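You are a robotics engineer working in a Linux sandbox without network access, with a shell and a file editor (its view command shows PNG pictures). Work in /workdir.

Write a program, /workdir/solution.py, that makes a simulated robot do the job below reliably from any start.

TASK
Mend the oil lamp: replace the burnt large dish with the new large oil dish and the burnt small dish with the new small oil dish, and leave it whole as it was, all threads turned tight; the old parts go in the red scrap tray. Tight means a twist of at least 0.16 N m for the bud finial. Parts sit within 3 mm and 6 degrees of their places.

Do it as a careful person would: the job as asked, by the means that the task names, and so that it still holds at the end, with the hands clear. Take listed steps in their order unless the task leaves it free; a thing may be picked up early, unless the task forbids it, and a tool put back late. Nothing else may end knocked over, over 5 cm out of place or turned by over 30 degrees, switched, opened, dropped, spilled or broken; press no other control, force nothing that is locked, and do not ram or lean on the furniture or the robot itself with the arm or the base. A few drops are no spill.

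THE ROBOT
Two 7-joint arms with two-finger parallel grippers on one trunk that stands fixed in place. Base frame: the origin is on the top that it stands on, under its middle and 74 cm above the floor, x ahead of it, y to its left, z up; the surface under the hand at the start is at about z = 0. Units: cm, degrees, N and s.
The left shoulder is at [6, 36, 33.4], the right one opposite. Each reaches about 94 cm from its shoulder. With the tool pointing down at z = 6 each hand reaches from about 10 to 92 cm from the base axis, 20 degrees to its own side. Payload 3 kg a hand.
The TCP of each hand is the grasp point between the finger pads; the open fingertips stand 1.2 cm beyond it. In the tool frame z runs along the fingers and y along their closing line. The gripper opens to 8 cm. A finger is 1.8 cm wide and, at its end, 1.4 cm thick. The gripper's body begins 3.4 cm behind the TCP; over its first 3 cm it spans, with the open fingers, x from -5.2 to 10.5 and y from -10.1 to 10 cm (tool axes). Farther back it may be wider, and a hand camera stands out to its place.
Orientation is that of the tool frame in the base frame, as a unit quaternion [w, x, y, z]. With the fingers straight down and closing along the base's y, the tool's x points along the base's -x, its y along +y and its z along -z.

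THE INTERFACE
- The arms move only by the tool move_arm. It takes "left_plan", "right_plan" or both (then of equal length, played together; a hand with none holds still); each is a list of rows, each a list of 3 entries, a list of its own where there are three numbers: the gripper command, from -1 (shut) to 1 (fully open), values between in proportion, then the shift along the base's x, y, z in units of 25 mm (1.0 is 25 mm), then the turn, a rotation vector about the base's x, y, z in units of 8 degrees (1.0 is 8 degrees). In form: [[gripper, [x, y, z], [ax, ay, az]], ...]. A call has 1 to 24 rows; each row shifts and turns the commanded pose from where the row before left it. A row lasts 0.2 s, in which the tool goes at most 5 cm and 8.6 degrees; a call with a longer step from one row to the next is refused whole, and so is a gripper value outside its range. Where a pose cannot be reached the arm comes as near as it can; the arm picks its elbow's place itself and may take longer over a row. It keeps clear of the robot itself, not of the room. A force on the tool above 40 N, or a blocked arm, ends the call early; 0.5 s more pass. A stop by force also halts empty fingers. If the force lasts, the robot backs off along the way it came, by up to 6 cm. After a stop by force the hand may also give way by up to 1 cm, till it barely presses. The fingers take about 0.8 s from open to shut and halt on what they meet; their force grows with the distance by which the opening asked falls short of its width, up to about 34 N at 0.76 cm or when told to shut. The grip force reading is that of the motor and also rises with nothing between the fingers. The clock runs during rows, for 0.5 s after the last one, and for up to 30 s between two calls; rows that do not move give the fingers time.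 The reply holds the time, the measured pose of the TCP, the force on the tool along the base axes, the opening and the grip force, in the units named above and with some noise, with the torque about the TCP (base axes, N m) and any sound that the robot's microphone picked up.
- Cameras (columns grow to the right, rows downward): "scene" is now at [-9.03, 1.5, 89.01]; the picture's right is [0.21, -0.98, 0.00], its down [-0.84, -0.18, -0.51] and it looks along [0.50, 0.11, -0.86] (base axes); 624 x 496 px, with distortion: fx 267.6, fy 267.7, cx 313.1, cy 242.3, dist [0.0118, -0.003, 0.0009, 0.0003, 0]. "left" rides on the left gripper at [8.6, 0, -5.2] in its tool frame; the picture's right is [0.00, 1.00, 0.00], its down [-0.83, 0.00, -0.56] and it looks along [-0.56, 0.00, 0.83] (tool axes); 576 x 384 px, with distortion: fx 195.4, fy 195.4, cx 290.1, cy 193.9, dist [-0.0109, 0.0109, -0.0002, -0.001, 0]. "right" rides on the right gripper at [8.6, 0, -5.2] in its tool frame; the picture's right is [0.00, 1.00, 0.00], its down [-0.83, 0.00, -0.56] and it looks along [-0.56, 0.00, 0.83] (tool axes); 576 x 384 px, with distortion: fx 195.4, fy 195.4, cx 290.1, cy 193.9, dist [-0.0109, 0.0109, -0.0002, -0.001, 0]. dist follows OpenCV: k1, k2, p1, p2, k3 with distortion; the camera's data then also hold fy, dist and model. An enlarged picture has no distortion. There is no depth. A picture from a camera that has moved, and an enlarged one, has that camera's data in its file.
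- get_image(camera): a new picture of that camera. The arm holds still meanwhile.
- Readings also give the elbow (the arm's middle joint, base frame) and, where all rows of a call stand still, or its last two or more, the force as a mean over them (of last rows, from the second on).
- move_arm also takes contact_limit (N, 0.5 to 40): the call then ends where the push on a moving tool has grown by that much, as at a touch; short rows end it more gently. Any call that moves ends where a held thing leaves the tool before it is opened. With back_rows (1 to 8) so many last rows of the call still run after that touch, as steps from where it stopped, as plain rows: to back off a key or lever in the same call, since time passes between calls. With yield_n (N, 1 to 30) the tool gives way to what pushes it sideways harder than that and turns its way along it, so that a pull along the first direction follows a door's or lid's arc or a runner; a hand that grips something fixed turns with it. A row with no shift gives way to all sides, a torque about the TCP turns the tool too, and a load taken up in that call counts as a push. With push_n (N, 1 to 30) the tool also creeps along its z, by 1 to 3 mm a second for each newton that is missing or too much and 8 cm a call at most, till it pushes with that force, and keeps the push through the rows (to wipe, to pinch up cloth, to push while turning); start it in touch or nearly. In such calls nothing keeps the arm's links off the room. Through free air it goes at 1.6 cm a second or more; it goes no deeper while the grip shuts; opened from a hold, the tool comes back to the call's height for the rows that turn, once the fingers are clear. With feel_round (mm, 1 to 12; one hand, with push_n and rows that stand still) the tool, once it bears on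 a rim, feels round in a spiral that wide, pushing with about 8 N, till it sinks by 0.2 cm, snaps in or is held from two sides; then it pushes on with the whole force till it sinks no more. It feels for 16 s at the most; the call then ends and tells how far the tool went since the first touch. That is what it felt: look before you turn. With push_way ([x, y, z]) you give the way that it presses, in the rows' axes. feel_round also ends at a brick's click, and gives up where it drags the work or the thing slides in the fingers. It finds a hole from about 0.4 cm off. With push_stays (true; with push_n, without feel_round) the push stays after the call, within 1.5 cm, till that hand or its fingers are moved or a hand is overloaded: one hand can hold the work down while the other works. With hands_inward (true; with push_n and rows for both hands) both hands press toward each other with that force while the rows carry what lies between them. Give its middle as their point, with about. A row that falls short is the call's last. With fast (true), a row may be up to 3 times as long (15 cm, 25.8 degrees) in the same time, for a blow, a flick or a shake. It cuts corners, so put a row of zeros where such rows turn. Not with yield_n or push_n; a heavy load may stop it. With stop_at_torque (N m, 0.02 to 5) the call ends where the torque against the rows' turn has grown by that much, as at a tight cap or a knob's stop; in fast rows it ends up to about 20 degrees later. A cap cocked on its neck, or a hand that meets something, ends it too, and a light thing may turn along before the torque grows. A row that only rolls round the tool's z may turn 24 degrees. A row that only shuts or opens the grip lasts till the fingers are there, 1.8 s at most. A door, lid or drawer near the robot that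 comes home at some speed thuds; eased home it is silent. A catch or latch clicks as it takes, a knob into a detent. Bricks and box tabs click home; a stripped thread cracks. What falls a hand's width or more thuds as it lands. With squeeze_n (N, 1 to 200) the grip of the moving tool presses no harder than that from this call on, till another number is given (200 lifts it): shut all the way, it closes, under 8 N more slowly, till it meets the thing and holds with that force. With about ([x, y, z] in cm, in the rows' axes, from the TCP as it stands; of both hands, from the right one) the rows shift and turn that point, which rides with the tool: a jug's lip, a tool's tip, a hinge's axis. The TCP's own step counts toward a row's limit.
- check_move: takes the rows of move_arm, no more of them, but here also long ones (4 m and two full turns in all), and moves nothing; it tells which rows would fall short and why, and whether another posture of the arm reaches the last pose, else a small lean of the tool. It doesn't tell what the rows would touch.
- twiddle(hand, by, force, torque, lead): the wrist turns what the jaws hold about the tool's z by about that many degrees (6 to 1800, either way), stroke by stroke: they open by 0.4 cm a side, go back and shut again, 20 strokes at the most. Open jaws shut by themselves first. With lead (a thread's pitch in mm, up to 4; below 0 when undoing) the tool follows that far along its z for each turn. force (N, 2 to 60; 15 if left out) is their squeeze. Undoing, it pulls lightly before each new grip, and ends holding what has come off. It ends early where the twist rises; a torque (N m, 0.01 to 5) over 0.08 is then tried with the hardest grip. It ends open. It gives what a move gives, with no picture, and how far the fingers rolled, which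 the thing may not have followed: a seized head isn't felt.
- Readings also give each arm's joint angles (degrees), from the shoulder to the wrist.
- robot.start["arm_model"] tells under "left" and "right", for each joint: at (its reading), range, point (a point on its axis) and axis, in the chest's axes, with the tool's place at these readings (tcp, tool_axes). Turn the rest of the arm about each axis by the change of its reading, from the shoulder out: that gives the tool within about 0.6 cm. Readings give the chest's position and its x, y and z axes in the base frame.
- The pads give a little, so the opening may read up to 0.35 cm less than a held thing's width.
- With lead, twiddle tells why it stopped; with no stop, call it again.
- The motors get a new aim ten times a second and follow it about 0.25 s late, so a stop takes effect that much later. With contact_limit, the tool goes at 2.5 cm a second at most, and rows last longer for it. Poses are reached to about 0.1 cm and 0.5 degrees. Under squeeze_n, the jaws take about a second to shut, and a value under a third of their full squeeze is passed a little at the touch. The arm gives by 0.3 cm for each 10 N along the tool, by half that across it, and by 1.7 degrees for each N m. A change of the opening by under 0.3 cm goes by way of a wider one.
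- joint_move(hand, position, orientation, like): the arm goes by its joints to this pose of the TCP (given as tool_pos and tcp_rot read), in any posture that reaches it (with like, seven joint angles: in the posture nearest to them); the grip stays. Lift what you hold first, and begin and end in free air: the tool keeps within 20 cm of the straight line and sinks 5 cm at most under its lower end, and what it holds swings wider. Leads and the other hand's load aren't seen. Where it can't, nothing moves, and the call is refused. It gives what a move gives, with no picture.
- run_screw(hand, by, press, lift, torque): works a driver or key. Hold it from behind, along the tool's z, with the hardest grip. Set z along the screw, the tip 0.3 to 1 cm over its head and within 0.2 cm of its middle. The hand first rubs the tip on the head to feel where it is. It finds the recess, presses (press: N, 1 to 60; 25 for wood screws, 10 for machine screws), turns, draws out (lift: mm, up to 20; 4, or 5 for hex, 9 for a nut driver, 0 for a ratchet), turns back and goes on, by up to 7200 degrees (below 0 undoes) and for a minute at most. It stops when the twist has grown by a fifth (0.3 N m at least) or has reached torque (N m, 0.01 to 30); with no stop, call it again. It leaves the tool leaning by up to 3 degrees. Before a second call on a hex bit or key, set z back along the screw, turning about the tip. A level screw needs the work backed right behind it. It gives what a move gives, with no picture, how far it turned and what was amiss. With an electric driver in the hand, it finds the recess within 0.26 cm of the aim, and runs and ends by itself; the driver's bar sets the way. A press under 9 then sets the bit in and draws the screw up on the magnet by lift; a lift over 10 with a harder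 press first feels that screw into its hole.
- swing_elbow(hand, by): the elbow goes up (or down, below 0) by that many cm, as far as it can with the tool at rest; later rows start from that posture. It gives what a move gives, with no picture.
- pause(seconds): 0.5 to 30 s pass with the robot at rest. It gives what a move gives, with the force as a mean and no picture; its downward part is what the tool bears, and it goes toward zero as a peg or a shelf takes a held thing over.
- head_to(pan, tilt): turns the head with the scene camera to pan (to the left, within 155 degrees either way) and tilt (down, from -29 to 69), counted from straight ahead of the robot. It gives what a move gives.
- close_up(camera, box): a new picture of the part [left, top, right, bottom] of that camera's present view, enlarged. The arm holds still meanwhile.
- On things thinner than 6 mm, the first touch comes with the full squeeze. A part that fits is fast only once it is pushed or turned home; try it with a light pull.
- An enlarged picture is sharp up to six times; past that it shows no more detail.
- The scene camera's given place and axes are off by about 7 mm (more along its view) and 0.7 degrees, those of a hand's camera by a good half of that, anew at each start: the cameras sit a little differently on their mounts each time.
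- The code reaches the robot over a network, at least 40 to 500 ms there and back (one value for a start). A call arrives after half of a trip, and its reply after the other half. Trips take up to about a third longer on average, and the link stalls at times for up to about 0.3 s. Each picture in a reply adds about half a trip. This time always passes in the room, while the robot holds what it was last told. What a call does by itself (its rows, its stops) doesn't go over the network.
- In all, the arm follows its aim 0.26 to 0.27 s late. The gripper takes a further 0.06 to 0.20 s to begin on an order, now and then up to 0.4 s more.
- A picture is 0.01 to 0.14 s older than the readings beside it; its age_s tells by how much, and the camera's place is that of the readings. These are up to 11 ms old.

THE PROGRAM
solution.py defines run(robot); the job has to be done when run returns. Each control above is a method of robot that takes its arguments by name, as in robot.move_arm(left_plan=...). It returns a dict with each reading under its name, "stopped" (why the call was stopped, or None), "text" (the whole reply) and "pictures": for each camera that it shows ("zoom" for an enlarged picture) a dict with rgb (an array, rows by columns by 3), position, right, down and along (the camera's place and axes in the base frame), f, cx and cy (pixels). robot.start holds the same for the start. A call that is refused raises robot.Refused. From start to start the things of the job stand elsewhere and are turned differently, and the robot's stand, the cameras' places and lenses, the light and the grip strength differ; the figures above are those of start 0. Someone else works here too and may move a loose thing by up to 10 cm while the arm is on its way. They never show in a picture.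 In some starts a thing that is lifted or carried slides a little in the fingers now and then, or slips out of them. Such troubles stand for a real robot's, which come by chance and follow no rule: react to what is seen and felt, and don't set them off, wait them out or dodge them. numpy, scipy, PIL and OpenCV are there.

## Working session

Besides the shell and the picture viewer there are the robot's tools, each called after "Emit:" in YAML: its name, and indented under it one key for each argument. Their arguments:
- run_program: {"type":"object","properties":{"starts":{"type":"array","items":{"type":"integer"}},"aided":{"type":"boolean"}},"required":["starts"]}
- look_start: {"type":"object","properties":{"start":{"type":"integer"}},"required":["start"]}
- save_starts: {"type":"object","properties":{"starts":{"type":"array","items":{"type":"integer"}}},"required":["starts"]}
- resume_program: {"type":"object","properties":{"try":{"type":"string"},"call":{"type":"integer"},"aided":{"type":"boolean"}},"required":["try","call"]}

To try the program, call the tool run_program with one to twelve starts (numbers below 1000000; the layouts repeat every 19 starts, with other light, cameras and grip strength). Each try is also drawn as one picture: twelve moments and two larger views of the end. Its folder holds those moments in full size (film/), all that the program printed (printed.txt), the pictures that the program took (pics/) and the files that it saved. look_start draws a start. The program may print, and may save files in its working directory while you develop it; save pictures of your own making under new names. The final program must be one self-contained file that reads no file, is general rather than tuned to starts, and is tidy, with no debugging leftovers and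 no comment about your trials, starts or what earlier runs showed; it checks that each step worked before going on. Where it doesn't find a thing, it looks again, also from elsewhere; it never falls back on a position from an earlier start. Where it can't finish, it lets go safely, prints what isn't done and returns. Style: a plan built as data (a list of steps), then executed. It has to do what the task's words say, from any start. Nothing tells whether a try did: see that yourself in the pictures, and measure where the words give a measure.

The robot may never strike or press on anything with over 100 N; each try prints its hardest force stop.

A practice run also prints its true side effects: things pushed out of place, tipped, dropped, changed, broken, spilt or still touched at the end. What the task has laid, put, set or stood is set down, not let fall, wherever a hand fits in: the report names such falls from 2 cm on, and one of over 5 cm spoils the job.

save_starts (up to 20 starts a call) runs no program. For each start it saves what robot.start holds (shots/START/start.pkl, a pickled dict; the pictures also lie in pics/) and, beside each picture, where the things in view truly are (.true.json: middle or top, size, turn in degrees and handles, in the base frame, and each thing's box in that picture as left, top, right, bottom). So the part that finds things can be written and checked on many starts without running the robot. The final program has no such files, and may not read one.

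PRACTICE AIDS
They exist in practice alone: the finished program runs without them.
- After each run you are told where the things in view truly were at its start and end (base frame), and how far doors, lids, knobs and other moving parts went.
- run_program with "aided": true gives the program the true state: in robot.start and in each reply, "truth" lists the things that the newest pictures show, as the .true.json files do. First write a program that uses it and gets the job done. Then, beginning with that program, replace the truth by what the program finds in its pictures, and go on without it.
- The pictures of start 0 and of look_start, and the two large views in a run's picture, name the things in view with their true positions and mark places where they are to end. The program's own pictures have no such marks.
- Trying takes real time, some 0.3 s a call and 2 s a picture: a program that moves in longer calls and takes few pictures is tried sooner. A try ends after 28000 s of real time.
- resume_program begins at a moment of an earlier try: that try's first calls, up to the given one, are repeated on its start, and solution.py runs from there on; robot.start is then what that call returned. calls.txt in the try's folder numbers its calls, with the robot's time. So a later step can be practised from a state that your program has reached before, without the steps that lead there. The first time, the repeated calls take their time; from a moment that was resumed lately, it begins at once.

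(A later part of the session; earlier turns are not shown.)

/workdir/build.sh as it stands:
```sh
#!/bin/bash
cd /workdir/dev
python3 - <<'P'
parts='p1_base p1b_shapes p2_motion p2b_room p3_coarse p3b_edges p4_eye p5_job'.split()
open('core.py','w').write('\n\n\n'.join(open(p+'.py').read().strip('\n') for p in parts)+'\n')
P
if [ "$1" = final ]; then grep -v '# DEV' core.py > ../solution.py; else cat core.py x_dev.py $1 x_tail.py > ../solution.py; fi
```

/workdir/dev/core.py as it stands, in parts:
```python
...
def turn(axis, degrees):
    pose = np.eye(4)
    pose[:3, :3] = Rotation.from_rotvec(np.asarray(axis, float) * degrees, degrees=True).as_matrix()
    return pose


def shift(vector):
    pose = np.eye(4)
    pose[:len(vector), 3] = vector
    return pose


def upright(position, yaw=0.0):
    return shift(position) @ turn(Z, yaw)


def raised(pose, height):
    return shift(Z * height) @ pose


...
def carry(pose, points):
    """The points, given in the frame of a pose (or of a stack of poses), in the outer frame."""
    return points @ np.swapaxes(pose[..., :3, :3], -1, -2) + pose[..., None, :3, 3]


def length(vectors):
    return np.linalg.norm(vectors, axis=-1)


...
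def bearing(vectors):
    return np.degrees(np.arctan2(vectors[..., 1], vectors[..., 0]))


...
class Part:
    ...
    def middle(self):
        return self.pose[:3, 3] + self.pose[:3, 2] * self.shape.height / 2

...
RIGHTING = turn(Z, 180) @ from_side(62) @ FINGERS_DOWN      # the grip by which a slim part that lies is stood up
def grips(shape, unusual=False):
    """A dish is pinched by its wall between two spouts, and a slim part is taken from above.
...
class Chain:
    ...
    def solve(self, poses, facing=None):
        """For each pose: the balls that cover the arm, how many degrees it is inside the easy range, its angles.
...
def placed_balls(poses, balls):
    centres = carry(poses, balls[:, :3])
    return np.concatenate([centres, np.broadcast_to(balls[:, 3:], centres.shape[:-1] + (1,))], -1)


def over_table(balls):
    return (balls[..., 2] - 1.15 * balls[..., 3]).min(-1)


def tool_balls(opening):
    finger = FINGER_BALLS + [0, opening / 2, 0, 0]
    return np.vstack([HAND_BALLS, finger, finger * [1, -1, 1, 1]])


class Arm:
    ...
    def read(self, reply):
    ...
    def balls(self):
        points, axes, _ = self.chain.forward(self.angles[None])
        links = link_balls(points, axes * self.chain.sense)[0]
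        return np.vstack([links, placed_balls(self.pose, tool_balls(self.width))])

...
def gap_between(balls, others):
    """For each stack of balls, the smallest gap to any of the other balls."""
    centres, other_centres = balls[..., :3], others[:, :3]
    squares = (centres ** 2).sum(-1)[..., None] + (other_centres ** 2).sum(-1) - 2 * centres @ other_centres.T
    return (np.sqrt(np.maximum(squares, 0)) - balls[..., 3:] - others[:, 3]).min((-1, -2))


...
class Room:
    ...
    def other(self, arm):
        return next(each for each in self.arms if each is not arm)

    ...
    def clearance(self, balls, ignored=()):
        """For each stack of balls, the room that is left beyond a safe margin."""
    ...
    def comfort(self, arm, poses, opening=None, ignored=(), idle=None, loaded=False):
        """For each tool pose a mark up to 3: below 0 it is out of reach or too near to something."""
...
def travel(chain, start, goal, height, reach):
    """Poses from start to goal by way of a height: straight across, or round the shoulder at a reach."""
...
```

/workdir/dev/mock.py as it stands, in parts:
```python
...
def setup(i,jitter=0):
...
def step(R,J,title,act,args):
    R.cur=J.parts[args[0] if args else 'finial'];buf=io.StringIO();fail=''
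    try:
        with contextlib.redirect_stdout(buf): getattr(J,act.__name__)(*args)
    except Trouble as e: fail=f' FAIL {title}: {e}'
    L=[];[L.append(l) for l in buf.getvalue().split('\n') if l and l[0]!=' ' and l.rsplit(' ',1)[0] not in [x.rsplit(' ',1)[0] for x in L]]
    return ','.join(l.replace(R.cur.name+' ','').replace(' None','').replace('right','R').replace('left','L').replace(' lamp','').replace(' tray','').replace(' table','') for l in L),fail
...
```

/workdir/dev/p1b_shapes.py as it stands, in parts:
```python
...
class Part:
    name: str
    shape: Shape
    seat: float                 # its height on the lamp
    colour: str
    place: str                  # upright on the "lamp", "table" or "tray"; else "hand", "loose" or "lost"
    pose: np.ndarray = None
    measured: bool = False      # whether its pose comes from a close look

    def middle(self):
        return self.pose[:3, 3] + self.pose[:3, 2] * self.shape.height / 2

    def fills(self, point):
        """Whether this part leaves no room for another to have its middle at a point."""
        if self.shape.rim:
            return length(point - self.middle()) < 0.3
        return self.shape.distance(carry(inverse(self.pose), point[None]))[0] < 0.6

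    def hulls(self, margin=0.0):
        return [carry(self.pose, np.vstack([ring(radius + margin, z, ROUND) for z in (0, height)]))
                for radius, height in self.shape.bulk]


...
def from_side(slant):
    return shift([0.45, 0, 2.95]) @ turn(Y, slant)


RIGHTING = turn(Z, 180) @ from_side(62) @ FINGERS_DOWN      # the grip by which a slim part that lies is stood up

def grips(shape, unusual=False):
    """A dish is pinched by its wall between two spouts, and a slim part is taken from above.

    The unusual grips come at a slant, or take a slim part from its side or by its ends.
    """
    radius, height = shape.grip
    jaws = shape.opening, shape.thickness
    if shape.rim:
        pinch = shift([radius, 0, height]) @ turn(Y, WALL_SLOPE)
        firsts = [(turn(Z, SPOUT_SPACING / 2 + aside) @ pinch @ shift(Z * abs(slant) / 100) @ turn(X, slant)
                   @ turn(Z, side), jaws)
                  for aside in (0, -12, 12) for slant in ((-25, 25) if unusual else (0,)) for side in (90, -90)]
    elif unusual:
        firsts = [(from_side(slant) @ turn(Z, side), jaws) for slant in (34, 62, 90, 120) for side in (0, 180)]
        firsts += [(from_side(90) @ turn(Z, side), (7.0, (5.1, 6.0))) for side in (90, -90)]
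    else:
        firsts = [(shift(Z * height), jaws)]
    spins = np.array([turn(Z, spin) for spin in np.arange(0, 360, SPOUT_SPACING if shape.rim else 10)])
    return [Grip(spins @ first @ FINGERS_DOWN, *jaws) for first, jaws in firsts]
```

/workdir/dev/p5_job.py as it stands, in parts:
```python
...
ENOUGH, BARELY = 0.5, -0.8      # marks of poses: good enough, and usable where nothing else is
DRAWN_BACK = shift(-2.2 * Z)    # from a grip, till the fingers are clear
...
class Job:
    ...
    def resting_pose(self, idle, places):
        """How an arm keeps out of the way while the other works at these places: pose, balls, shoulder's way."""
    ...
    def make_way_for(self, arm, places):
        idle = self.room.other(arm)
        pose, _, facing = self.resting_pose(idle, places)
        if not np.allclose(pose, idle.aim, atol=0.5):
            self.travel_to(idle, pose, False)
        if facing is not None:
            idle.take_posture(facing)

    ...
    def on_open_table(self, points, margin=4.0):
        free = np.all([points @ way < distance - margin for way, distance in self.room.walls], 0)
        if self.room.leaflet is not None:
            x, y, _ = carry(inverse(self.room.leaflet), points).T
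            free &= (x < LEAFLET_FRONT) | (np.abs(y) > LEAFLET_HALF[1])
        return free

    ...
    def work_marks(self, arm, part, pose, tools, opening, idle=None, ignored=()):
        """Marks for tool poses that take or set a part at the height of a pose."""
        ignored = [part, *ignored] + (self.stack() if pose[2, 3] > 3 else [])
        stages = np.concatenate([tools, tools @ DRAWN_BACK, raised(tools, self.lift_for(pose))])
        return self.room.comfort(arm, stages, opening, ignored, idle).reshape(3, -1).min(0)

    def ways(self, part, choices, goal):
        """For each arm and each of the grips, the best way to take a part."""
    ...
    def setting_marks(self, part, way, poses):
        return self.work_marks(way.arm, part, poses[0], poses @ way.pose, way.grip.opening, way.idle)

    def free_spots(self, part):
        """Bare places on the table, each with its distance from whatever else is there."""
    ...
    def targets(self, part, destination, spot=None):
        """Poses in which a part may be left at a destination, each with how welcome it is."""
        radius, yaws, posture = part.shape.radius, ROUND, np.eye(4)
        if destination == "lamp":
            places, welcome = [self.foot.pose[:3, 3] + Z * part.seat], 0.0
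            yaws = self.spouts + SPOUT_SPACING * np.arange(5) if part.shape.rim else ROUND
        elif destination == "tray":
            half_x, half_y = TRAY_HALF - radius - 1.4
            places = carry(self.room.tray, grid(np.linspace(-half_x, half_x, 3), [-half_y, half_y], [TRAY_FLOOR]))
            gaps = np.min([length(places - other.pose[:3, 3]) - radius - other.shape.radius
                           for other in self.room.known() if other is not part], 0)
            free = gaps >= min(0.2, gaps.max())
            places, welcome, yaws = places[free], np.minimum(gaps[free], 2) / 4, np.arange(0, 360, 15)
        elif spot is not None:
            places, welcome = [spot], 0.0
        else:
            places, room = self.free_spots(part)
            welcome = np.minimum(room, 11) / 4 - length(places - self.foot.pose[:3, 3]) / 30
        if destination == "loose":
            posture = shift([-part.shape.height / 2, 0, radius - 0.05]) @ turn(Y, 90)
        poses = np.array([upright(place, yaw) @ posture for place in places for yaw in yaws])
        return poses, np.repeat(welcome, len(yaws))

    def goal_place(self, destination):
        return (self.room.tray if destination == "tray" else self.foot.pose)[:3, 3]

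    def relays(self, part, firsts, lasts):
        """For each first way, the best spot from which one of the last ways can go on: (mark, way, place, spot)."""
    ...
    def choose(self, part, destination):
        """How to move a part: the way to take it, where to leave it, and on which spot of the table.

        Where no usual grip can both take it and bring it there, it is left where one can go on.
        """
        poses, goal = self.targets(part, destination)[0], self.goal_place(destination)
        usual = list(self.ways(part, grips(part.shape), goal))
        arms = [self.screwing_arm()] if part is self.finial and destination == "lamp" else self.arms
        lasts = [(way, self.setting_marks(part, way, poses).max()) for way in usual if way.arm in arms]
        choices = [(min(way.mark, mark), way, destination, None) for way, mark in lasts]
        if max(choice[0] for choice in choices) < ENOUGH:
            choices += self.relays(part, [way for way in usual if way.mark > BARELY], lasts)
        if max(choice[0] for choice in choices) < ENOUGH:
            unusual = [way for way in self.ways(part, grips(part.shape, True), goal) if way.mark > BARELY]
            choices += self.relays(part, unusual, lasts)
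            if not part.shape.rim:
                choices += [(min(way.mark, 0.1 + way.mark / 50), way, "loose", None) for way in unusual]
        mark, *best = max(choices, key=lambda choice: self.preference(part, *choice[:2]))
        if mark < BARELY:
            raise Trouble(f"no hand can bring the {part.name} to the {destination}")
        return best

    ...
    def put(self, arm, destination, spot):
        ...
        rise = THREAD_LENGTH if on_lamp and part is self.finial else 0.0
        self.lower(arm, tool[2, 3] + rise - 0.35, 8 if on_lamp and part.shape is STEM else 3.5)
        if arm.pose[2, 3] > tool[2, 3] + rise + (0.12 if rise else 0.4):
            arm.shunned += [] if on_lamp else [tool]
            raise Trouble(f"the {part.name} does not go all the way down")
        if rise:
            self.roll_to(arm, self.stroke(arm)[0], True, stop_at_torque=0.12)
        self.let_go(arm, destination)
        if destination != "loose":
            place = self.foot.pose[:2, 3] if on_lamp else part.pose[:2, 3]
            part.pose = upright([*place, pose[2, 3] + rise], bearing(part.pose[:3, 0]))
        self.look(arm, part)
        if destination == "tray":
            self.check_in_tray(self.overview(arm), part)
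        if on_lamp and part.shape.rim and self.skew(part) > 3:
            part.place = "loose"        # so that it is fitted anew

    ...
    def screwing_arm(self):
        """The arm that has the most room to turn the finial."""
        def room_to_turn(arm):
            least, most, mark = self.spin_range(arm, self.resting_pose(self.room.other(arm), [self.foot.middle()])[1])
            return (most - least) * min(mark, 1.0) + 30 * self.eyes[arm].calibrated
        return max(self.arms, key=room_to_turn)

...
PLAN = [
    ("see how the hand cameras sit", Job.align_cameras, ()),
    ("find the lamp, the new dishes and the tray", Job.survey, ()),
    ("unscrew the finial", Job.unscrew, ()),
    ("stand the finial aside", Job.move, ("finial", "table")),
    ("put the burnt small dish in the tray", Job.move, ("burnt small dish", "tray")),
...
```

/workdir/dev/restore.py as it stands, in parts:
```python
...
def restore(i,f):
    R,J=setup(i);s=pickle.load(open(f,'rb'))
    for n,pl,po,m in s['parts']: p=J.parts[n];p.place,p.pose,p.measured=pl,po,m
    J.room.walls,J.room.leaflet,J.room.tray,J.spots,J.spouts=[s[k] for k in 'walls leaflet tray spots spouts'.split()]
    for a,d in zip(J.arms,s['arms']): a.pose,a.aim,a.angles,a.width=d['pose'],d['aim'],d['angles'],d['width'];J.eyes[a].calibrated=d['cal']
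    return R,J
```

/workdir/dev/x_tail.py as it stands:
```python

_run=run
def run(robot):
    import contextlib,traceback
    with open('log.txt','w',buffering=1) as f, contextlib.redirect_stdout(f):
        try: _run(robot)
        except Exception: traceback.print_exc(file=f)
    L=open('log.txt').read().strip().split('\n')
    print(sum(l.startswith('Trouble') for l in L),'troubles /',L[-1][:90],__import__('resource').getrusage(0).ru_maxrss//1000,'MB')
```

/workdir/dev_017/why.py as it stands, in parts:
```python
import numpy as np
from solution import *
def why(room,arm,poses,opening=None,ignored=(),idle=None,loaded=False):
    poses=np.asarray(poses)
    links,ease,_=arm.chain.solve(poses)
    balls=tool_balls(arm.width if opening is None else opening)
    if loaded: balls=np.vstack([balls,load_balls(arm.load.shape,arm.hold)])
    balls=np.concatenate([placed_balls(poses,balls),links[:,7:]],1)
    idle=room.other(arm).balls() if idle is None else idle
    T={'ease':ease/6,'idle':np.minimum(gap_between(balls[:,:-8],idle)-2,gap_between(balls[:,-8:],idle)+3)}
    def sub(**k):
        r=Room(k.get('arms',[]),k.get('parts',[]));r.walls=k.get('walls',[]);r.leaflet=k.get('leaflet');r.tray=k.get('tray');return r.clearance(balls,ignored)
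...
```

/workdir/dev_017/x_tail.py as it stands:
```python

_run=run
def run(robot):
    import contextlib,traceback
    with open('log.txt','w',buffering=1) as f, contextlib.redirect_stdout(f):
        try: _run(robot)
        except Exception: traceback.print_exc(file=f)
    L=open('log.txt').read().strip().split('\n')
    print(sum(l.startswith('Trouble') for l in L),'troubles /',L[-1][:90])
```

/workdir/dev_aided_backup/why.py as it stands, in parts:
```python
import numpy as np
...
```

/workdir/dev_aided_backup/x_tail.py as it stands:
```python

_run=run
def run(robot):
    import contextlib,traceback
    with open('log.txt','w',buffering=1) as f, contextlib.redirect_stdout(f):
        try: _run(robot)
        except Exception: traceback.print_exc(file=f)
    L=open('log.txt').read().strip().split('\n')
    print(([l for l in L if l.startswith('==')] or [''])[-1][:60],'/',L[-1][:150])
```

```bash
cd /workdir && f(){ grep -v "posture\|bulge\|STOP" $1 | sed -E 's/ +/ /g; s/\)?: the force on the tool ch.*/ !/' | cut -c1-140; }; f runs/057_start3029/log.txt | sed -n '/screw the finial on/,$p' | head -36; cat dev/restore.py; cat dev/mkresume.py; sed -n '/def comfort/,/def route/p' dev/p2b_room.py
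```

```text
== screw the finial on tight 501.6 372.6
finial left lamp None 2.19
 v47 finial table sup 0.86 0.86 at [ 48.03 -21. 0. ] lean 0.0 yaw 42
 at grip F [ 0.7 -0.7 0.1] w 3.63 
 v48 finial hand sup 0.90 0.90 at [ 48.08 -21.1 4.85] lean 1.4 yaw 42
Trouble: the finial slipped out of the left hand
 lead 1.0 [ 44.8 -20.6] last [ 41.48 -21.03 14.47]
 FIND v49 finial n 578 sup 0.82 [ 44.16 -20.49 1.24] at [ 46.99 -21.11 1.22] lean 89.7 yaw 50
finial left loose None 2.55
 v53 finial loose sup 0.90 0.90 at [ 46.96 -21.15 1.22] lean 89.9 yaw 21
 at grip F [-1.1 0.1 -0.4] w 3.61 
 v54 finial hand sup 0.88 0.88 at [ 46.85 -21.13 6.19] lean 90.2 yaw 65
 v55 finial hand sup 0.88 0.88 at [ 50.5 -22.46 6.28] lean 90.2 yaw 32
 lower 0.32 off [21.66 -1.06 1.23] F [-0.5 -0.4 0.2] w 2.43  !
 v56 finial loose sup 0.89 0.89 at [ 50.58 -22.37 1.2 ] lean 89.9 yaw 10
finial left loose None 1.61
 v57 finial loose sup 0.85 0.85 at [ 50.68 -22.33 1.21] lean 90.2 yaw 30
 at grip F [ 0.2 -0.5 0.2] w 3.61 
 v58 finial hand sup 0.86 0.86 at [ 50.85 -22.33 6.23] lean 89.9 yaw 70
 v59 finial hand sup 0.85 0.85 at [ 50.55 -22.45 6.12] lean 89.7 yaw 10
 lower 0.34 off [21.66 -1.16 1.22] F [-0.2 0. 0. ] w 2.41  !
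 v60 finial loose sup 0.86 0.86 at [ 50.47 -22.57 1.22] lean 89.9 yaw 0
finial left loose None 1.88
 v61 finial loose sup 0.91 0.91 at [ 50.41 -22.61 1.21] lean 89.9 yaw 68
 at grip F [ 0. -0.2 0.1] w 3.59 
 v62 finial hand sup 0.89 0.89 at [ 50.32 -22.52 6.24] lean 90.2 yaw 44
 v63 finial hand sup 0.90 0.90 at [ 50.46 -22.32 6.26] lean 90.5 yaw 13
 lower 0.29 off [21.48 -1.05 1.21] F [-1. 0.8 0.2] w 2.42  !
 v64 finial loose sup 0.90 0.90 at [ 50.44 -22.44 1.18] lean 90.0 yaw 15
finial left loose None 1.68
 v65 finial loose sup 0.87 0.87 at [ 50.56 -22.41 1.19] lean 90.2 yaw 67
 at grip F [-0.1 -0.4 -0.3] w 3.6 
 v66 finial hand sup 0.86 0.86 at [ 50.44 -22.28 6.42] lean 89.8 yaw 27
 v67 finial hand sup 0.87 0.87 at [ 50.48 -22.52 6.24] lean 89.9 yaw 4
 lower 0.32 off [21.62 -1.11 1.21] F [ 0.8 0.6 -1. ] w 2.36  !
 v68 finial loose sup 0.86 0.86 at [ 50.55 -22.49 1.21] lean 89.9 yaw 72
import sys;sys.path[:0]=['.','dev']
from mock import *
import resource
def restore(i,f):
    R,J=setup(i);s=pickle.load(open(f,'rb'))
    for n,pl,po,m in s['parts']: p=J.parts[n];p.place,p.pose,p.measured=pl,po,m
    J.room.walls,J.room.leaflet,J.room.tray,J.spots,J.spouts=[s[k] for k in 'walls leaflet tray spots spouts'.split()]
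    for a,d in zip(J.arms,s['arms']): a.pose,a.aim,a.angles,a.width=d['pose'],d['aim'],d['angles'],d['width'];J.eyes[a].calibrated=d['cal']
    return R,J

# usage: mkresume.py state.pkl first_step last_step  -> solution.py that goes on from a dumped state
import sys,base64
s=open('/workdir/dev/core.py').read()+open('/workdir/dev/x_dev.py').read()
s+=f'''
def run(robot):
    import base64
    s=pickle.loads(base64.b64decode({base64.b64encode(open(sys.argv[1],'rb').read())!r}))
    for c in ('scene','left','right'): robot.start['pictures'][c]=robot.get_image(camera=c)['pictures'][c]
    J=Job(robot)
    for n,pl,po,m in s['parts']: p=J.parts[n];p.place,p.pose,p.measured=pl,po,m
    J.room.walls,J.room.leaflet,J.room.tray,J.spots,J.spouts=[s[k] for k in 'walls leaflet tray spots spouts'.split()]
    for a,d in zip(J.arms,s['arms']): J.eyes[a].calibrated=d['cal'];J.eyes[a].error=d['error']
    for t,act,args in PLAN[{sys.argv[2]}:{sys.argv[3]}]:
        print('==',t)
        if not J.perform(act,args): print('Not done');return
    print('done')
'''
open('/workdir/solution.py','w').write(s+open('/workdir/dev/x_tail.py').read())
    def comfort(self, arm, poses, opening=None, ignored=(), idle=None, loaded=False):
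        """For each tool pose a mark up to 3: below 0 it is out of reach or too near to something."""
        poses = np.asarray(poses)
        if len(poses) > POSES_AT_ONCE:
            return np.concatenate([self.comfort(arm, half, opening, ignored, idle, loaded)
                                   for half in np.array_split(poses, 2)])
        links, ease, _ = arm.chain.solve(poses)
        balls = tool_balls(arm.width if opening is None else opening)
        if loaded:
            balls = np.vstack([balls, load_balls(arm.load.shape, arm.hold)])
        hand, forearm = placed_balls(poses, balls), links[:, len(SHOULDER_BALLS):]
        idle = self.other(arm).balls() if idle is None else idle
        yielding = idle - np.outer(np.arange(len(idle)) < 5, [0, 0, 0, ELBOW_GIVE])
        gap = np.minimum(gap_between(hand, idle) - 2.4, gap_between(forearm, yielding))
        room = self.clearance(np.concatenate([hand, forearm], 1), ignored)
        shunned = [0.2 + np.maximum(length(poses[:, :3, 3] - pose[:3, 3]) - 2, 0)
                   + np.maximum(8 * np.abs(poses - pose)[:, :3, :3].max((1, 2)) - 2, 0) for pose in arm.shunned]
        return np.min([room, gap, 0.8 + gap / 6, ease / 6, 6 * over_table(hand), *shunned], 0).clip(None, 3)

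    def route(self, arm, goal):
```

```bash
cd /workdir && cat > /tmp/d29.py <<'P'
import sys;sys.path[:0]=['/workdir','/workdir/dev']
from restore import *
import time
R,J=restore(3029%19,'runs/057_start3029/state2.pkl')
p=J.finial;print(p.place,p.pose[:3,3],p.pose[:3,2])
spots,room=J.free_spots(p);print(len(spots),[ (tuple(s[:2].astype(int)),round(r,1)) for s,r in zip(spots,room) if length(s-p.middle())<12])
goal=J.goal_place('lamp')
t=time.time()
usual=list(J.ways(p,grips(p.shape),goal));un=list(J.ways(p,grips(p.shape,True),goal))
print('usual',[(w.arm.name,round(w.mark,2)) for w in usual]);print('unusual',[(w.arm.name[0],round(w.mark,2)) for w in un])
poses=J.targets(p,'lamp')[0];arms=[J.screwing_arm()];print(arms[0].name)
lasts=[(w,J.setting_marks(p,w,poses).max()) for w in usual if w.arm in arms];print([m for w,m in lasts])
for m,w,pl,sp in J.relays(p,[w for w in un if w.mark>BARELY],lasts): print(round(m,2),w.arm.name,[i for i,u in enumerate(un) if u is w],round(w.mark,2),sp)
print(time.time()-t)
P
MOCK=1 OPENBLAS_NUM_THREADS=1 python3 /tmp/d29.py 2>&1 | sed 's/np.float64//g; s/np.int64//g' | tail -22
```

```text
loose [ 50.5  -22.27   1.21] [-0.87  0.49 -0.  ]
150 [(((42), (-12)), (3.1)), (((45), (-21)), (3.1)), (((45), (-18)), (3.4)), (((45), (-15)), (4.3)), (((45), (-12)), (3.6)), (((48), (-21)), (5.1)), (((48), (-18)), (5.1)), (((48), (-15)), (3.3)), (((51), (-21)), (3.0)), (((51), (-18)), (3.1))]
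usual [('left', (-27.8)), ('right', (-27.8))]
unusual [('l', (-25.94)), ('l', (-6.26)), ('l', (-0.38)), ('l', (0.24)), ('l', (1.67)), ('l', (1.67)), ('l', (-4.74)), ('l', (-4.74)), ('l', (0.82)), ('l', (1.38)), ('r', (-25.94)), ('r', (-3.0)), ('r', (-5.21)), ('r', (-1.81)), ('r', (-0.02)), ('r', (-0.02)), ('r', (0.5)), ('r', (-3.19)), ('r', (1.45)), ('r', (-2.45))]
left
[(2.1088414861166798)]
-17.63 left [4] 1.67 [ 36. -51.   0.]
-51.11 left [5] 1.67 [ 36. -51.   0.]
-47.63 right [18] 1.45 [ 36. -51.   0.]
-47.63 left [9] 1.38 [ 36. -51.   0.]
-47.63 left [8] 0.82 [ 36. -51.   0.]
-98.45 right [16] 0.5 [ 36. -51.   0.]
-28.66 left [3] 0.24 [ 36. -51.   0.]
-17.63 right [14] -0.02 [ 36. -51.   0.]
-51.11 right [15] -0.02 [ 36. -51.   0.]
-0.43 left [2] -0.38 [21. -3.  0.]
13.402172088623047
```

```bash
cd /workdir && cat > /tmp/d29b.py <<'P'
import sys;sys.path[:0]=['/workdir','/workdir/dev']
from restore import *
R,J=restore(3029%19,'runs/057_start3029/state2.pkl')
p=J.finial;arm=J.arms[0]
poses,welcome=J.targets(p,'loose')
on=J.work_marks(arm,p,poses[0],poses@RIGHTING,p.shape.opening)
k=(length(poses[:,:3,3]-p.pose[:3,3])+5*length(poses[:,:3,2]-p.pose[:3,2])).argmin()
print(poses[k][:3,3],poses[k][:3,2],on[k],welcome[k],on.max(),(on>1).sum(),(on>.55).sum(),len(on))
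T=poses[k]@RIGHTING
print('table',6*over_table(placed_balls(T,tool_balls(3.6))))
idle=J.resting_pose(J.arms[1],[p.pose[:3,3],J.goal_place('lamp')])[1]
print('idle',J.work_marks(arm,p,poses[0],T[None],3.6,idle))
g=grips(p.shape,True)[2];tools=p.pose@g.poses
m=J.work_marks(arm,p,p.pose,tools,3.6,idle);j=np.argsort(-m)[:5]
print(m[j],tools[j,2,1],6*over_table(placed_balls(tools[j],tool_balls(3.6))),arm.chain.solve(tools[j])[1])
for P in (T,T@DRAWN_BACK,raised(T,5)):
    links,ease,q=arm.chain.solve(P[None]);hand=placed_balls(P[None],tool_balls(3.6))
    print(ease,q.round(),J.room.clearance(hand,[p]),J.room.clearance(links[:,7:],[p]),gap_between(hand,idle))
o=np.argsort(-(welcome+5*np.minimum(on,1.5)))[:8]
for i in o: print(poses[i][:3,3],round(bearing(poses[i][:3,2])),on[i].round(2),welcome[i].round(2))
P
MOCK=1 OPENBLAS_NUM_THREADS=1 python3 /tmp/d29b.py 2>&1 | tail -22
```

```text
[ 50.51 -22.45   1.25] [-0.87  0.5   0.  ] -0.1398393459328391 0.6497032584399342 -0.1398393459328391 0 0 1800
table -0.1398393459328391
idle [-0.14]
[-0.38 -2.07 -4.94 -7.27 -8.06] [ 0.01  0.18  0.35 -0.49  0.51] [-0.38 -2.07 -4.94 -7.27 -8.06] [  1.45   7.65   9.99 -23.27  12.69]
[0.89] [[ 50.  50.   0.  98. -60.  11.  77.]] [2.02] [6.69] [22.4]
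[1.08] [[ 51.  47.   0. 101. -60.  11.  78.]] [1.25] [7.48] [21.35]
[2.41] [[ 51.  43.   0. 102. -52.  12.  70.]] [1.93] [7.51] [21.3]
[18.49  1.55  1.25] 30 -0.14 1.8
[18.1   3.    1.25] 0 -0.14 1.8
[18.49  4.45  1.25] -30 -0.14 1.8
[15.49 -1.45  1.25] 30 -0.14 1.75
[15.49  1.45  1.25] -30 -0.14 1.75
[15.1   0.    1.25] 0 -0.14 1.75
[15.49  1.55  1.25] 30 -0.14 1.72
[15.49  4.45  1.25] -30 -0.14 1.72
```

```bash
cd /workdir && python3 - <<'P'
def edit(p,*pairs):
    s=open(p).read()
    for a,b in pairs:
        assert s.count(a)==1,a
        s=s.replace(a,b)
    open(p,'w').write(s)
edit('dev/p1b_shapes.py',('from_side(62) @','from_side(64) @'),('(34, 62, 90, 120)','(34, 64, 90, 120)'),
('''    measured: bool = False      # whether its pose comes from a close look
''','''    measured: bool = False      # whether its pose comes from a close look
    laid: int = 0               # how often it was laid on its side to get a better grip
'''))
edit('dev/p5_job.py',('''        poses, goal = self.targets(part, destination)[0], self.goal_place(destination)
''','''        if part.place == "loose" and not part.shape.rim:        # being round, it may as well have its x up
            part.pose = part.pose @ turn(Z, bearing(part.pose[2, :3]))
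        poses, goal = self.targets(part, destination)[0], self.goal_place(destination)
'''),
('''                choices += [(min(way.mark, 0.1 + way.mark / 50), way, "loose", None) for way in unusual]
''','''                worth = max(0.1 - 0.3 * part.laid, BARELY + 0.1)
                choices += [(min(way.mark, worth + way.mark / 50), way, "loose", None) for way in unusual]
'''),
('''        if destination != "loose":
            place =''','''        if destination == "loose":
            part.laid += 1
        else:
            place ='''))
P
./build.sh; cat dev/mock.py | head -80; cat dev/x_drop.py
```

```text
import sys,pickle,json,time,io,contextlib,traceback
sys.path.insert(0,'.')
import os;os.environ['MOCK']='1'
import solution as S
from solution import *
class Mock:
    Refused=KeyboardInterrupt
    def __init__(s,i):
        s.start=pickle.load(open(f'shots/{i}/start.pkl','rb'));s.mock={}
        for c in ('scene','left','right'):
            for t in json.load(open(f'shots/{i}/pics/000_{c}.true.json'))['things']: s.mock[t['name']]=t
        if 'lamp stem' not in s.mock:
            f=s.mock['oil lamp foot'];s.mock['lamp stem']=dict(name='lamp stem',centre=[*f['centre'][:2],7.5],yaw=0,foot_top_z=[4.7,10.3])
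        s.t=0
        import glob
        s.real=[f for d in sorted(glob.glob(f'runs/0[1-9][0-9]_start{i}')) if d[5:8]>'016' for f in sorted(glob.glob(d+'/pics/0*_scene.png'))[1:2]]
    def get_image(s,camera):
        if camera=='scene' and s.real:
            from PIL import Image
            j=json.load(open(s.real[0][:-3]+'json'));j['rgb']=np.array(Image.open(s.real[0]).convert('RGB'));return {'pictures':{camera:j}}
        return {'pictures':{camera:s.start['pictures'][camera]}}
def setup(i,jitter=0):
    R=Mock(i);J=Job(R);R.low=9;rng=np.random.default_rng(jitter)
    def follow(arm,poses,**o):
        for a,b in zip([arm.aim]+poses,poses):
            d,w=difference(a,b);assert length(d)<=5 and length(w)<24
        if len(poses)>3 and 'contact_limit' not in o: R.low=min(R.low,arm.chain.solve(np.array(poses))[1].min())
        R.t+=.2*len(poses)+.7*np.ceil(len(poses)/24);arm.aim=arm.pose=poses[-1];arm.angles=arm.chain.solve(arm.pose[None])[2][0]
        arm.width=arm.opening or (5.6 if arm.width==7 else np.mean(R.cur.shape.thickness) if arm.load is None else arm.width)
    def face(arm,way=None): arm.angles=arm.chain.solve(arm.aim[None],way)[2][0]
    S.Arm.take_posture=face;S.Arm.follow=follow;S.show=S.dump=S.report=lambda *a:None
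    S.Job.lower=lambda s,arm,h,push,fine=0:arm.go(raised(arm.aim,h+(.1 if fine else .35)-arm.aim[2,3]),.3)
    S.Job.tighten=lambda s:s.move('finial','lamp')
    def true(parts):
        for p in parts:
            if not p.measured: p.pose=hub(R.mock[NAMES[p.name]])
            p.measured=True
    S.Job.look=lambda s,arm,p:true([p])
    S.Eye.close=lambda *a:None;S.Eye.align=lambda *a:True;S.Eye.measure_load=lambda *a:None;S.Job.approach_tray=lambda s,arm:s.travel_to(arm,raised(s.choose_target(arm,'tray'),12)@inverse(arm.hold));S.Job.check_in_tray=S.Job.overview_of=lambda *a:None;S.Eye.wide=lambda s:type('P',(),dict(sort_colours=lambda *a:0))();S.Job.finial_rise=lambda *a:0
    S.camera_error=lambda v,p,w:true(p) or np.eye(4);S.support=lambda *a:1
    b0=J.robot_balls()
    if not R.real: J.robot_balls=lambda:b0
    S.spot_pattern=(lambda p,pat,y=(0,),a=None:(1,hub(R.mock['large oil dish'])) if abs(pat[0][0][0,0]-LARGE_DISH.rim+.9)<.01 and pat[0][1]=='brass' else spot_pattern(p,pat,y,a)) if i%19==0 else spot_pattern
    sp=S.spot_pattern;S.spot_pattern=lambda p,pat,*a:(lambda r:(r[0]+.4*(pat[0][1]=="red"),r[1]))(sp(p,pat,*a))
    return R,J
def step(R,J,title,act,args):
    R.cur=J.parts[args[0] if args else 'finial'];buf=io.StringIO();fail=''
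    try:
        with contextlib.redirect_stdout(buf): getattr(J,act.__name__)(*args)
    except Trouble as e: fail=f' FAIL {title}: {e}'
    L=[];[L.append(l) for l in buf.getvalue().split('\n') if l and l[0]!=' ' and l.rsplit(' ',1)[0] not in [x.rsplit(' ',1)[0] for x in L]]
    return ','.join(l.replace(R.cur.name+' ','').replace(' None','').replace('right','R').replace('left','L').replace(' lamp','').replace(' tray','').replace(' table','') for l in L),fail
def run_one(i):
    R,J=setup(i);out=f'{i}:'
    for st in PLAN[:-1]:
        o,fail=step(R,J,*st);out+='|'+o+fail
        if fail: break
    t=R.mock['leaflet'];L=J.room.leaflet
    if L is not None: out+=f" leaf {length(L[:2,3]-t['centre'][:2]):.1f}/{wrap(bearing(L[:3,0])-t['yaw']-90):.0f} side {J.room.walls[1][1]:.0f}"
    print(out.replace('|||||',''),f'T={R.t:.0f} e{R.low:.0f}',flush=True)
if __name__=='__main__':
    for i in (map(int,sys.argv[1:]) if sys.argv[1:] else range(19)): run_one(i)

DROPS={298.4: [('finial', 0, 12), ('stem', 1, -12)], 324.1: [('stem', 0, 2), ('finial', 1, -4)], 285.8: [('finial', 0, 2), ('stem', 0, 12)], 312.3: [('stem', 1, 0), ('finial', 1, 0)], 263.7: [('new large dish', 1, -4), ('new small dish', 1, -5)], 260.8: [('burnt small dish', 0, 3), ('burnt large dish', 0, 6)]}
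_travel=Job.travel_to
def travel_to(self,arm,goal,insist=True):
    D=DROPS.get(round(self.robot.start['pictures']['scene']['f'],1),[])
    if arm.load and self.foot.pose is not None:
        home=length(goal[:2,3]-self.foot.pose[:2,3])<8
        for d in D:
            if d[0]==arm.load.name and d[1]==home:
                D.remove(d);way=self.room.route(arm,goal);P=np.array([(p@arm.hold)[:2,3] for p in way])
                k=np.argmax(length(P-P[0])>=d[2]) if d[2]>=0 else np.argmax(length(P-P[-1])<=-d[2])
                print('   FORCED DROP',d)
                if k: arm.follow(way[:k+1])
                arm.set_jaws(arm.width+2.5);arm.rest(3);arm.set_jaws(0)
                break
    _travel(self,arm,goal,insist)
Job.travel_to=travel_to
```

```bash
cd /workdir && nproc && cat > dev/t_lying.py <<'P'
import sys;sys.path[:0]=['/workdir','/workdir/dev']
from mock import *
def lay(J,p,rng,a,b):
    for _ in range(200):
        xy=a+(b-a)*rng.uniform(0,1.1)+rng.normal(0,5,3);xy[2]=0
        P=upright(xy,rng.uniform(0,360))@shift([-p.shape.height/2,0,p.shape.radius-.08*(p is J.finial)+rng.normal(0,.03)])@turn(Y,90+rng.normal(0,.5))@turn(Z,rng.uniform(0,360))
        pts=carry(P,np.array([[0,0,z] for z in (.5,2.9,5.3)]))
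        if J.room.clearance(np.insert(pts,3,1.2,1)[None],[p])[0]>-.3 and J.on_open_table(pts,1).all() and min(length(xy-a.chain.shoulder*[1,1,0]) for a in J.arms)>14: p.place,p.pose,p.laid='loose',P,0;return
seed=int(sys.argv[1])
for i in map(int,sys.argv[2:]):
    R,J=setup(i);rng=np.random.default_rng(i+100*seed)
    for k,st in enumerate(PLAN[:-1]):
        if k in (8,10):
            p=J.parts['stem' if k==8 else 'finial'];lay(J,p,rng,J.foot.pose[:3,3],p.pose[:3,3]);at=f'{p.name} {p.middle()[:2].round()} d{length((p.middle()-J.foot.middle())[:2]):.0f}'
        o,fail=step(R,J,*st)
        if k in (8,10): print(i,at,'laid',p.laid,o,fail,flush=True)
        if k in (3,5) and not fail:
            p=J.parts['stem' if k==5 else 'finial'];lay(J,p,rng,J.foot.pose[:3,3],p.pose[:3,3]);at=f'{p.name} {p.middle()[:2].round()} d{length((p.middle()-J.foot.middle())[:2]):.0f}'
            o,fail=step(R,J,*st);print(i,at,'laid',p.laid,o,fail,flush=True)
        if fail: print(i,'FAIL',k,fail);break
P
export OPENBLAS_NUM_THREADS=1; (timeout 570 python3 dev/t_lying.py 0 0 1 2 3 4 5 6 7 8 > /tmp/l1.txt 2>&1 & timeout 570 python3 dev/t_lying.py 0 9 10 11 12 13 14 15 16 17 18 > /tmp/l2.txt 2>&1; wait); cat /tmp/l1.txt /tmp/l2.txt | sed -E 's/ +/ /g; s/ 0\.\]/]/g' | cut -c1-150
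```

```text
2
0 finial [30. 10.] d14 laid 1 R loose 1.49,R [ 54. -24.] 1.47 
0 stem [34. 11.] d17 laid 0 R [ 54. -48.] 0.22 
0 stem [ 43. -35.] d46 laid 1 R loose 1.33,R [36. 9.] 2.67,R 2.1 
0 finial [28. 2.] d10 laid 0 R [ 54. -24.] 1.63,R 1.22 
1 finial [ 36. -25.] d12 laid 1 R loose 1.26,R [ 48. -66.] 1.47 
1 stem [ 23. -35.] d26 laid 0 L [30. 33.] 0.84 
1 stem [41. 29.] d43 laid 0 R loose -0.45 FAIL fit the stem: the right hand did not arrive: no way is clear
1 FAIL 8 FAIL fit the stem: the right hand did not arrive: no way is clear
2 finial [ 29. -34.] d22 laid 1 L loose 1.86,L [30. 33.] 1.47 
2 stem [ 41. -27.] d12 laid 1 R loose 1.51,R [ 57. -69.] 2.67 
2 stem [ 66. -72.] d62 laid 1 R loose 2.34,R [ 48. -66.] 2.67,R 1.68 
2 finial [45. -5.] d11 laid 1 L loose 1.07,L [36. 3.] 1.47,R [39. 0.] 1.17,L 1.11 
3 finial [ 28. -20.] d13 laid 1 L loose 2.35,L [33. 9.] 1.47 
3 stem [ 39. -13.] d11 laid 1 L loose 2.72,L [60. 21.] 1.64 
3 stem [62. 30.] d58 laid 0 L [60. 33.] 0.72,L 2.09 
3 finial [36. 10.] d34 laid 0 L [42. 3.] 1.17,L 1.11 
4 finial [ 51. -14.] d19 laid 1 R loose 1.9,R [ 57. -66.] 1.47 
4 stem [ 57. -14.] d24 laid 1 R loose -0.11,R [ 48. -69.] 2.67 
4 stem [ 43. -53.] d37 laid 1 R loose 2.8,R [36. 0.] 2.67,L 0.89 
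9 finial [60. 22.] d50 laid 1 L loose 2.07,L [63. 30.] 1.47 
9 stem [ 32. -29.] d9 laid 1 L loose 2.36,L [63. 42.] 2.67 
9 stem [60. 44.] d70 laid 1 L loose 2.57,L [63. 42.] 2.67,L 2.37 
9 finial [47. -2.] d23 laid 1 R loose 0.91,L [57. 27.] 1.47,L 1.62 
10 finial [ 40. -19.] d22 laid 1 L loose 2.23,L [ 42. -12.] 1.47 
10 stem [36. 9.] d25 laid 1 L loose 3.0,L [36. 9.] 1.8 
10 stem [26. 9.] d20 laid 0 L [54. 33.] 1.19,L 1.09 
10 finial [ 39. -15.] d20 laid 1 L loose 2.58,L [ 42. -12.] 1.47,L 3.0 
11 finial [55. -5.] d15 laid 1 R loose 0.23,L [30. 15.] 1.47 
11 stem [51. 37.] d54 laid 1 L loose 2.93,L [57. 27.] 2.67 
11 stem [53. 15.] d33 laid 1 R loose 3.0,R [45. 18.] 2.67,R 3.0 
```

```bash
cd /workdir && python3 - <<'P'
s=open('dev/t_lying.py').read()
s=s.replace("seed=int(","_step=step\ndef step(*a):\n    O=''\n    for n in range(4):\n        o,fail=_step(*a);O+=o\n        if not fail: break\n        O+=' !'+fail[-18:]+'! '\n    return O,fail\nseed=int(")
open('dev/t_lying.py','w').write(s)
P
export OPENBLAS_NUM_THREADS=1; (python3 dev/t_lying.py 0 1 4 5 6 7 8 18 > /tmp/l1.txt 2>&1 & python3 dev/t_lying.py 0 11 12 13 14 15 16 17 > /tmp/l2.txt 2>&1; wait); cat /tmp/l1.txt /tmp/l2.txt | wc -l; cat /tmp/l1.txt /tmp/l2.txt | grep -E 'laid [2-9]|!|FAIL|Error' | sed -E 's/ +/ /g; s/ 0\.\]/]/g' | cut -c1-250
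```

```text
Still running in the background as job /tmp/bash_jobs.1000/a28a243beefa (pid 29214).
```

```bash
cat /tmp/bash_jobs.1000/a28a243beefa/stdout; cd /workdir; sed -n '/def route/,$p' dev/p2b_room.py
```

```text
57
1 stem [41. 29.] d43 laid 0 R loose -0.45 !e: no way is clear! R loose -0.45 !e: no way is clear! R loose -0.45 !e: no way is clear! R loose -0.45 !e: no way is clear! FAIL fit the stem: the right hand did not arrive: no way is clear
1 FAIL 8 FAIL fit the stem: the right hand did not arrive: no way is clear
4 finial [ 34. -31.] d13 laid 2 L loose 0.6,L [33. 3.] 1.46,R [ 51. -15.] 0.88,L 2.47 
8 finial [26. 31.] d53 laid 0 R loose 1.36 !e: no way is clear! R loose 0.45 !e: no way is clear! R loose 0.15 !e: no way is clear! R loose 0.04 !e: no way is clear! FAIL screw the finial on tight: the right hand did not arrive: no way is clear
8 FAIL 10 FAIL screw the finial on tight: the right hand did not arrive: no way is clear
13 stem [ 47. -15.] d9 laid 2 L loose 0.9,L [21. 3.] 1.63 
17 stem [38. 17.] d37 laid 1 R [54. 30.] 0.77 !e: no way is clear! L loose 3.0,L [54. 27.] 2.67,L 1.21 
    def route(self, arm, goal):
        """The lowest clear way to a pose: up to a height, across, and down from it."""
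        best_mark, best = -0.5, None
        lowest = min(arm.aim[2, 3], goal[2, 3])
        if length(goal[:2, 3] - arm.aim[:2, 3]) > 6:
            lowest = max(lowest, 13)
        allowance = np.minimum(self.comfort(arm, [arm.aim, goal], loaded=arm.load is not None) - 1.0, 0)
        for height in [lowest] + [z for z in (13, 17, 21, 26, 32, 38, 45) if z > lowest + 1]:
            for reach in (None, 48, 39, 32):
                legs = travel(arm.chain, arm.aim, goal, height, reach)
                marks = self.comfort(arm, legs, loaded=arm.load is not None)
                ends = np.exp(-np.arange(len(legs)) / 4)
                mark = (marks - np.minimum(allowance[0] * ends, allowance[1] * ends[::-1])).min()
                if mark > 0.7:
                    return legs
                if mark > best_mark + 0.1:
                    best_mark, best = mark, legs
        return best


def travel(chain, start, goal, height, reach):
    """Poses from start to goal by way of a height: straight across, or round the shoulder at a reach."""
    first, last = (raised(pose, max(0, height - pose[2, 3])) for pose in (start, goal))
    corners = (np.array([first[:3, 3], last[:3, 3]]) - chain.shoulder) * [1, 1, 0]
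    if reach:
        corners = np.insert(corners, 1, ring(reach, 0, np.linspace(*bearing(corners), 7)[1:-1]), 0)
    gone = np.insert(np.cumsum(length(np.diff(corners, axis=0)) + 1e-6), 0, 0)
    spins = chain.spin(start), chain.spin(goal)
    plain = first @ turn(Z, spins[0])
    step, rotation = difference(plain, last @ turn(Z, spins[1]))
    count = int(max(np.hypot(gone[-1], step[2]) / 4.4, (length(rotation) + abs(spins[1] - spins[0])) / 7.8)) + 1
    shares = np.arange(count + 1) / count
    points = np.stack([np.interp(shares * gone[-1], gone, values) for values in corners.T], 1)
    turns = bearing(points) + np.interp(shares, [0, 1], spins - bearing(points[[0, -1]]))
    legs = [nudged(plain, point - points[0] + Z * share * step[2], share * rotation) @ turn(Z, -spin)
            for share, point, spin in zip(shares, points, turns)] + [goal]
    return [pose for a, b in zip([start] + legs, legs) for pose in line(a, b, 4.8, 8.5)]
```

```bash
cd /workdir && sed -e "s/^        if fail: print(i,'FAIL',k,fail);break/        if fail: dump_state(J);os.rename('state1.pkl',f'\/tmp\/fail{i}.pkl');break/" dev/t_lying.py > /tmp/tl.py && export OPENBLAS_NUM_THREADS=1 && (python3 /tmp/tl.py 0 1 >/dev/null 2>&1 & python3 /tmp/tl.py 0 8 > /dev/null 2>&1; wait); cat > /tmp/dbg.py <<'P'
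import sys;sys.path[:0]=['/workdir','/workdir/dev']
from restore import *
for i,n in ((1,'stem'),(8,'finial')):
    R,J=restore(i,f'/tmp/fail{i}.pkl');p=J.parts[n]
    print(i,p.middle(),'axis',p.pose[:3,2],'lamp',J.foot.pose[:2,3],'leaf',J.room.leaflet[:2,3],bearing(J.room.leaflet[:3,0]).round(),[(w.round(2),round(float(d))) for w,d in J.room.walls],'fin',J.finial.pose[:2,3])
    un=list(J.ways(p,grips(p.shape,True),J.goal_place('lamp')));print(np.array([w.mark for w in un]).reshape(2,-1))
    way,stop,spot=J.choose(p,'lamp');arm=way.arm
    J.make_way_for(arm,[p.pose[:3,3],J.goal_place(stop)]);goal=raised(p.pose@way.pose,5);idle=J.room.other(arm)
    print(arm.name,arm.aim[:3,3],'idle',idle.aim[:3,3],idle.angles,'goal',J.room.comfort(arm,[arm.aim,goal]),arm.chain.solve(goal[None])[2])
    for h,r in ((13,None),(13,48),(21,None),(21,48),(32,48)):
        legs=np.array(travel(arm.chain,arm.aim,goal,h,r));m=J.room.comfort(arm,legs);k=m.argmin();links,ease,q=arm.chain.solve(legs[k:k+1]);hand=placed_balls(legs[k:k+1],tool_balls(4))
        print('  ',h,r,k,len(legs),m[k].round(1),'ease',ease,'room',J.room.clearance(hand),J.room.clearance(links[:,7:]),'gap',gap_between(hand,idle.balls()),gap_between(links[:,7:],idle.balls()))
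P
python3 /tmp/dbg.py 2>&1 | tail -20
```

```text
1 [41.35 29.49  1.45] axis [-0.98 -0.18 -0.  ] lamp [ 37.8 -13.3] leaf [63.23  0.33] 47.0 [(array([0.71, 0.71, 0.  ]), 57), (array([ 0.71, -0.71,  0.  ]), 108)] fin [ 48. -66.]
[[-24.94  -7.59  -6.84  -4.01  -2.28  -3.95  -7.1   -7.1   -4.86  -3.39]
 [-24.94  -0.45  -1.16  -1.41  -2.28  -3.95  -7.1   -7.1   -3.39  -3.8 ]]
right [ 13.3  -77.35  36.  ] idle [42.38 15.01 36.  ] [ 30.   -23.51   0.   138.83  -0.    64.67  -0.01] goal [3.   0.28] [[ 69.71  52.22   0.    86.48 -81.95  50.49 -63.44]]
   13 None 25 56 -11.1 ease [-66.86] room [-0.49] [-0.91] gap [38.07] [38.72]
   13 48 30 46 -2.0 ease [-11.91] room [4.97] [11.8] gap [11.82] [18.93]
   21 None 24 57 -9.1 ease [-54.48] room [0.16] [3.31] gap [38.92] [37.6]
   21 48 39 47 -2.7 ease [6.81] room [2.23] [10.83] gap [-0.27] [1.34]
   32 48 39 50 -6.4 ease [16.79] room [4.23] [12.82] gap [-3.96] [0.41]
8 [25.98 31.41  1.2 ] axis [-0.71  0.71 -0.01] lamp [ 28.8 -21.3] leaf [56.4   0.07] 31.0 [(array([0.71, 0.7 , 0.  ]), 59), (array([ 0.7 , -0.71,  0.  ]), 107)] fin [28.03 29.36]
[[-26.59  -6.25  -4.9   -4.9   -2.64  -3.57  -0.76  -2.2   -1.96  -2.33]
 [-26.59 -10.46  -7.07  -4.13  -4.83   1.34   1.08  -2.17   1.36   1.36]]
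right [ 13.29 -77.35  36.  ] idle [42.37 15.01 36.  ] [ -3.2  -27.32  29.81 138.45  14.41  66.37 -12.11] goal [3.   1.36] [[72.57 52.07  0.   77.15  4.89 59.95 24.81]]
   13 None 12 36 -6.8 ease [-40.53] room [-4.67] [6.12] gap [37.85] [34.54]
   13 48 29 36 -8.2 ease [42.42] room [5.42] [10.11] gap [-5.81] [1.35]
   21 None 12 37 -6.0 ease [-36.28] room [-1.79] [8.17] gap [37.6] [34.09]
   21 48 26 36 -9.0 ease [43.] room [10.82] [14.74] gap [-6.61] [0.76]
   32 48 28 39 -11.9 ease [47.24] room [13.2] [12.79] gap [-9.51] [-7.71]
```

```bash
cd /workdir && python3 - <<'P'
s=open('dev/x_drop.py').read()
a=s.index('DROPS=');b=s.index('\n',a)
s=s[:a]+"DROPS=[[('finial',0,12),('stem',1,-12)],[('stem',0,12),('finial',1,-12)],[('finial',1,-10)],[('stem',1,0),('finial',1,0)]]"+s[b:]
s=s.replace("DROPS.get(round(self.robot.start['pictures']['scene']['f'],1),[])","DROPS[round(self.robot.start['pictures']['scene']['f']*10)%4]")
open('dev/x_drop2.py','w').write(s)
P
./build.sh x_drop2.py && python3 -c "import ast;ast.parse(open('solution.py').read())"
```

```text
(no output)
```

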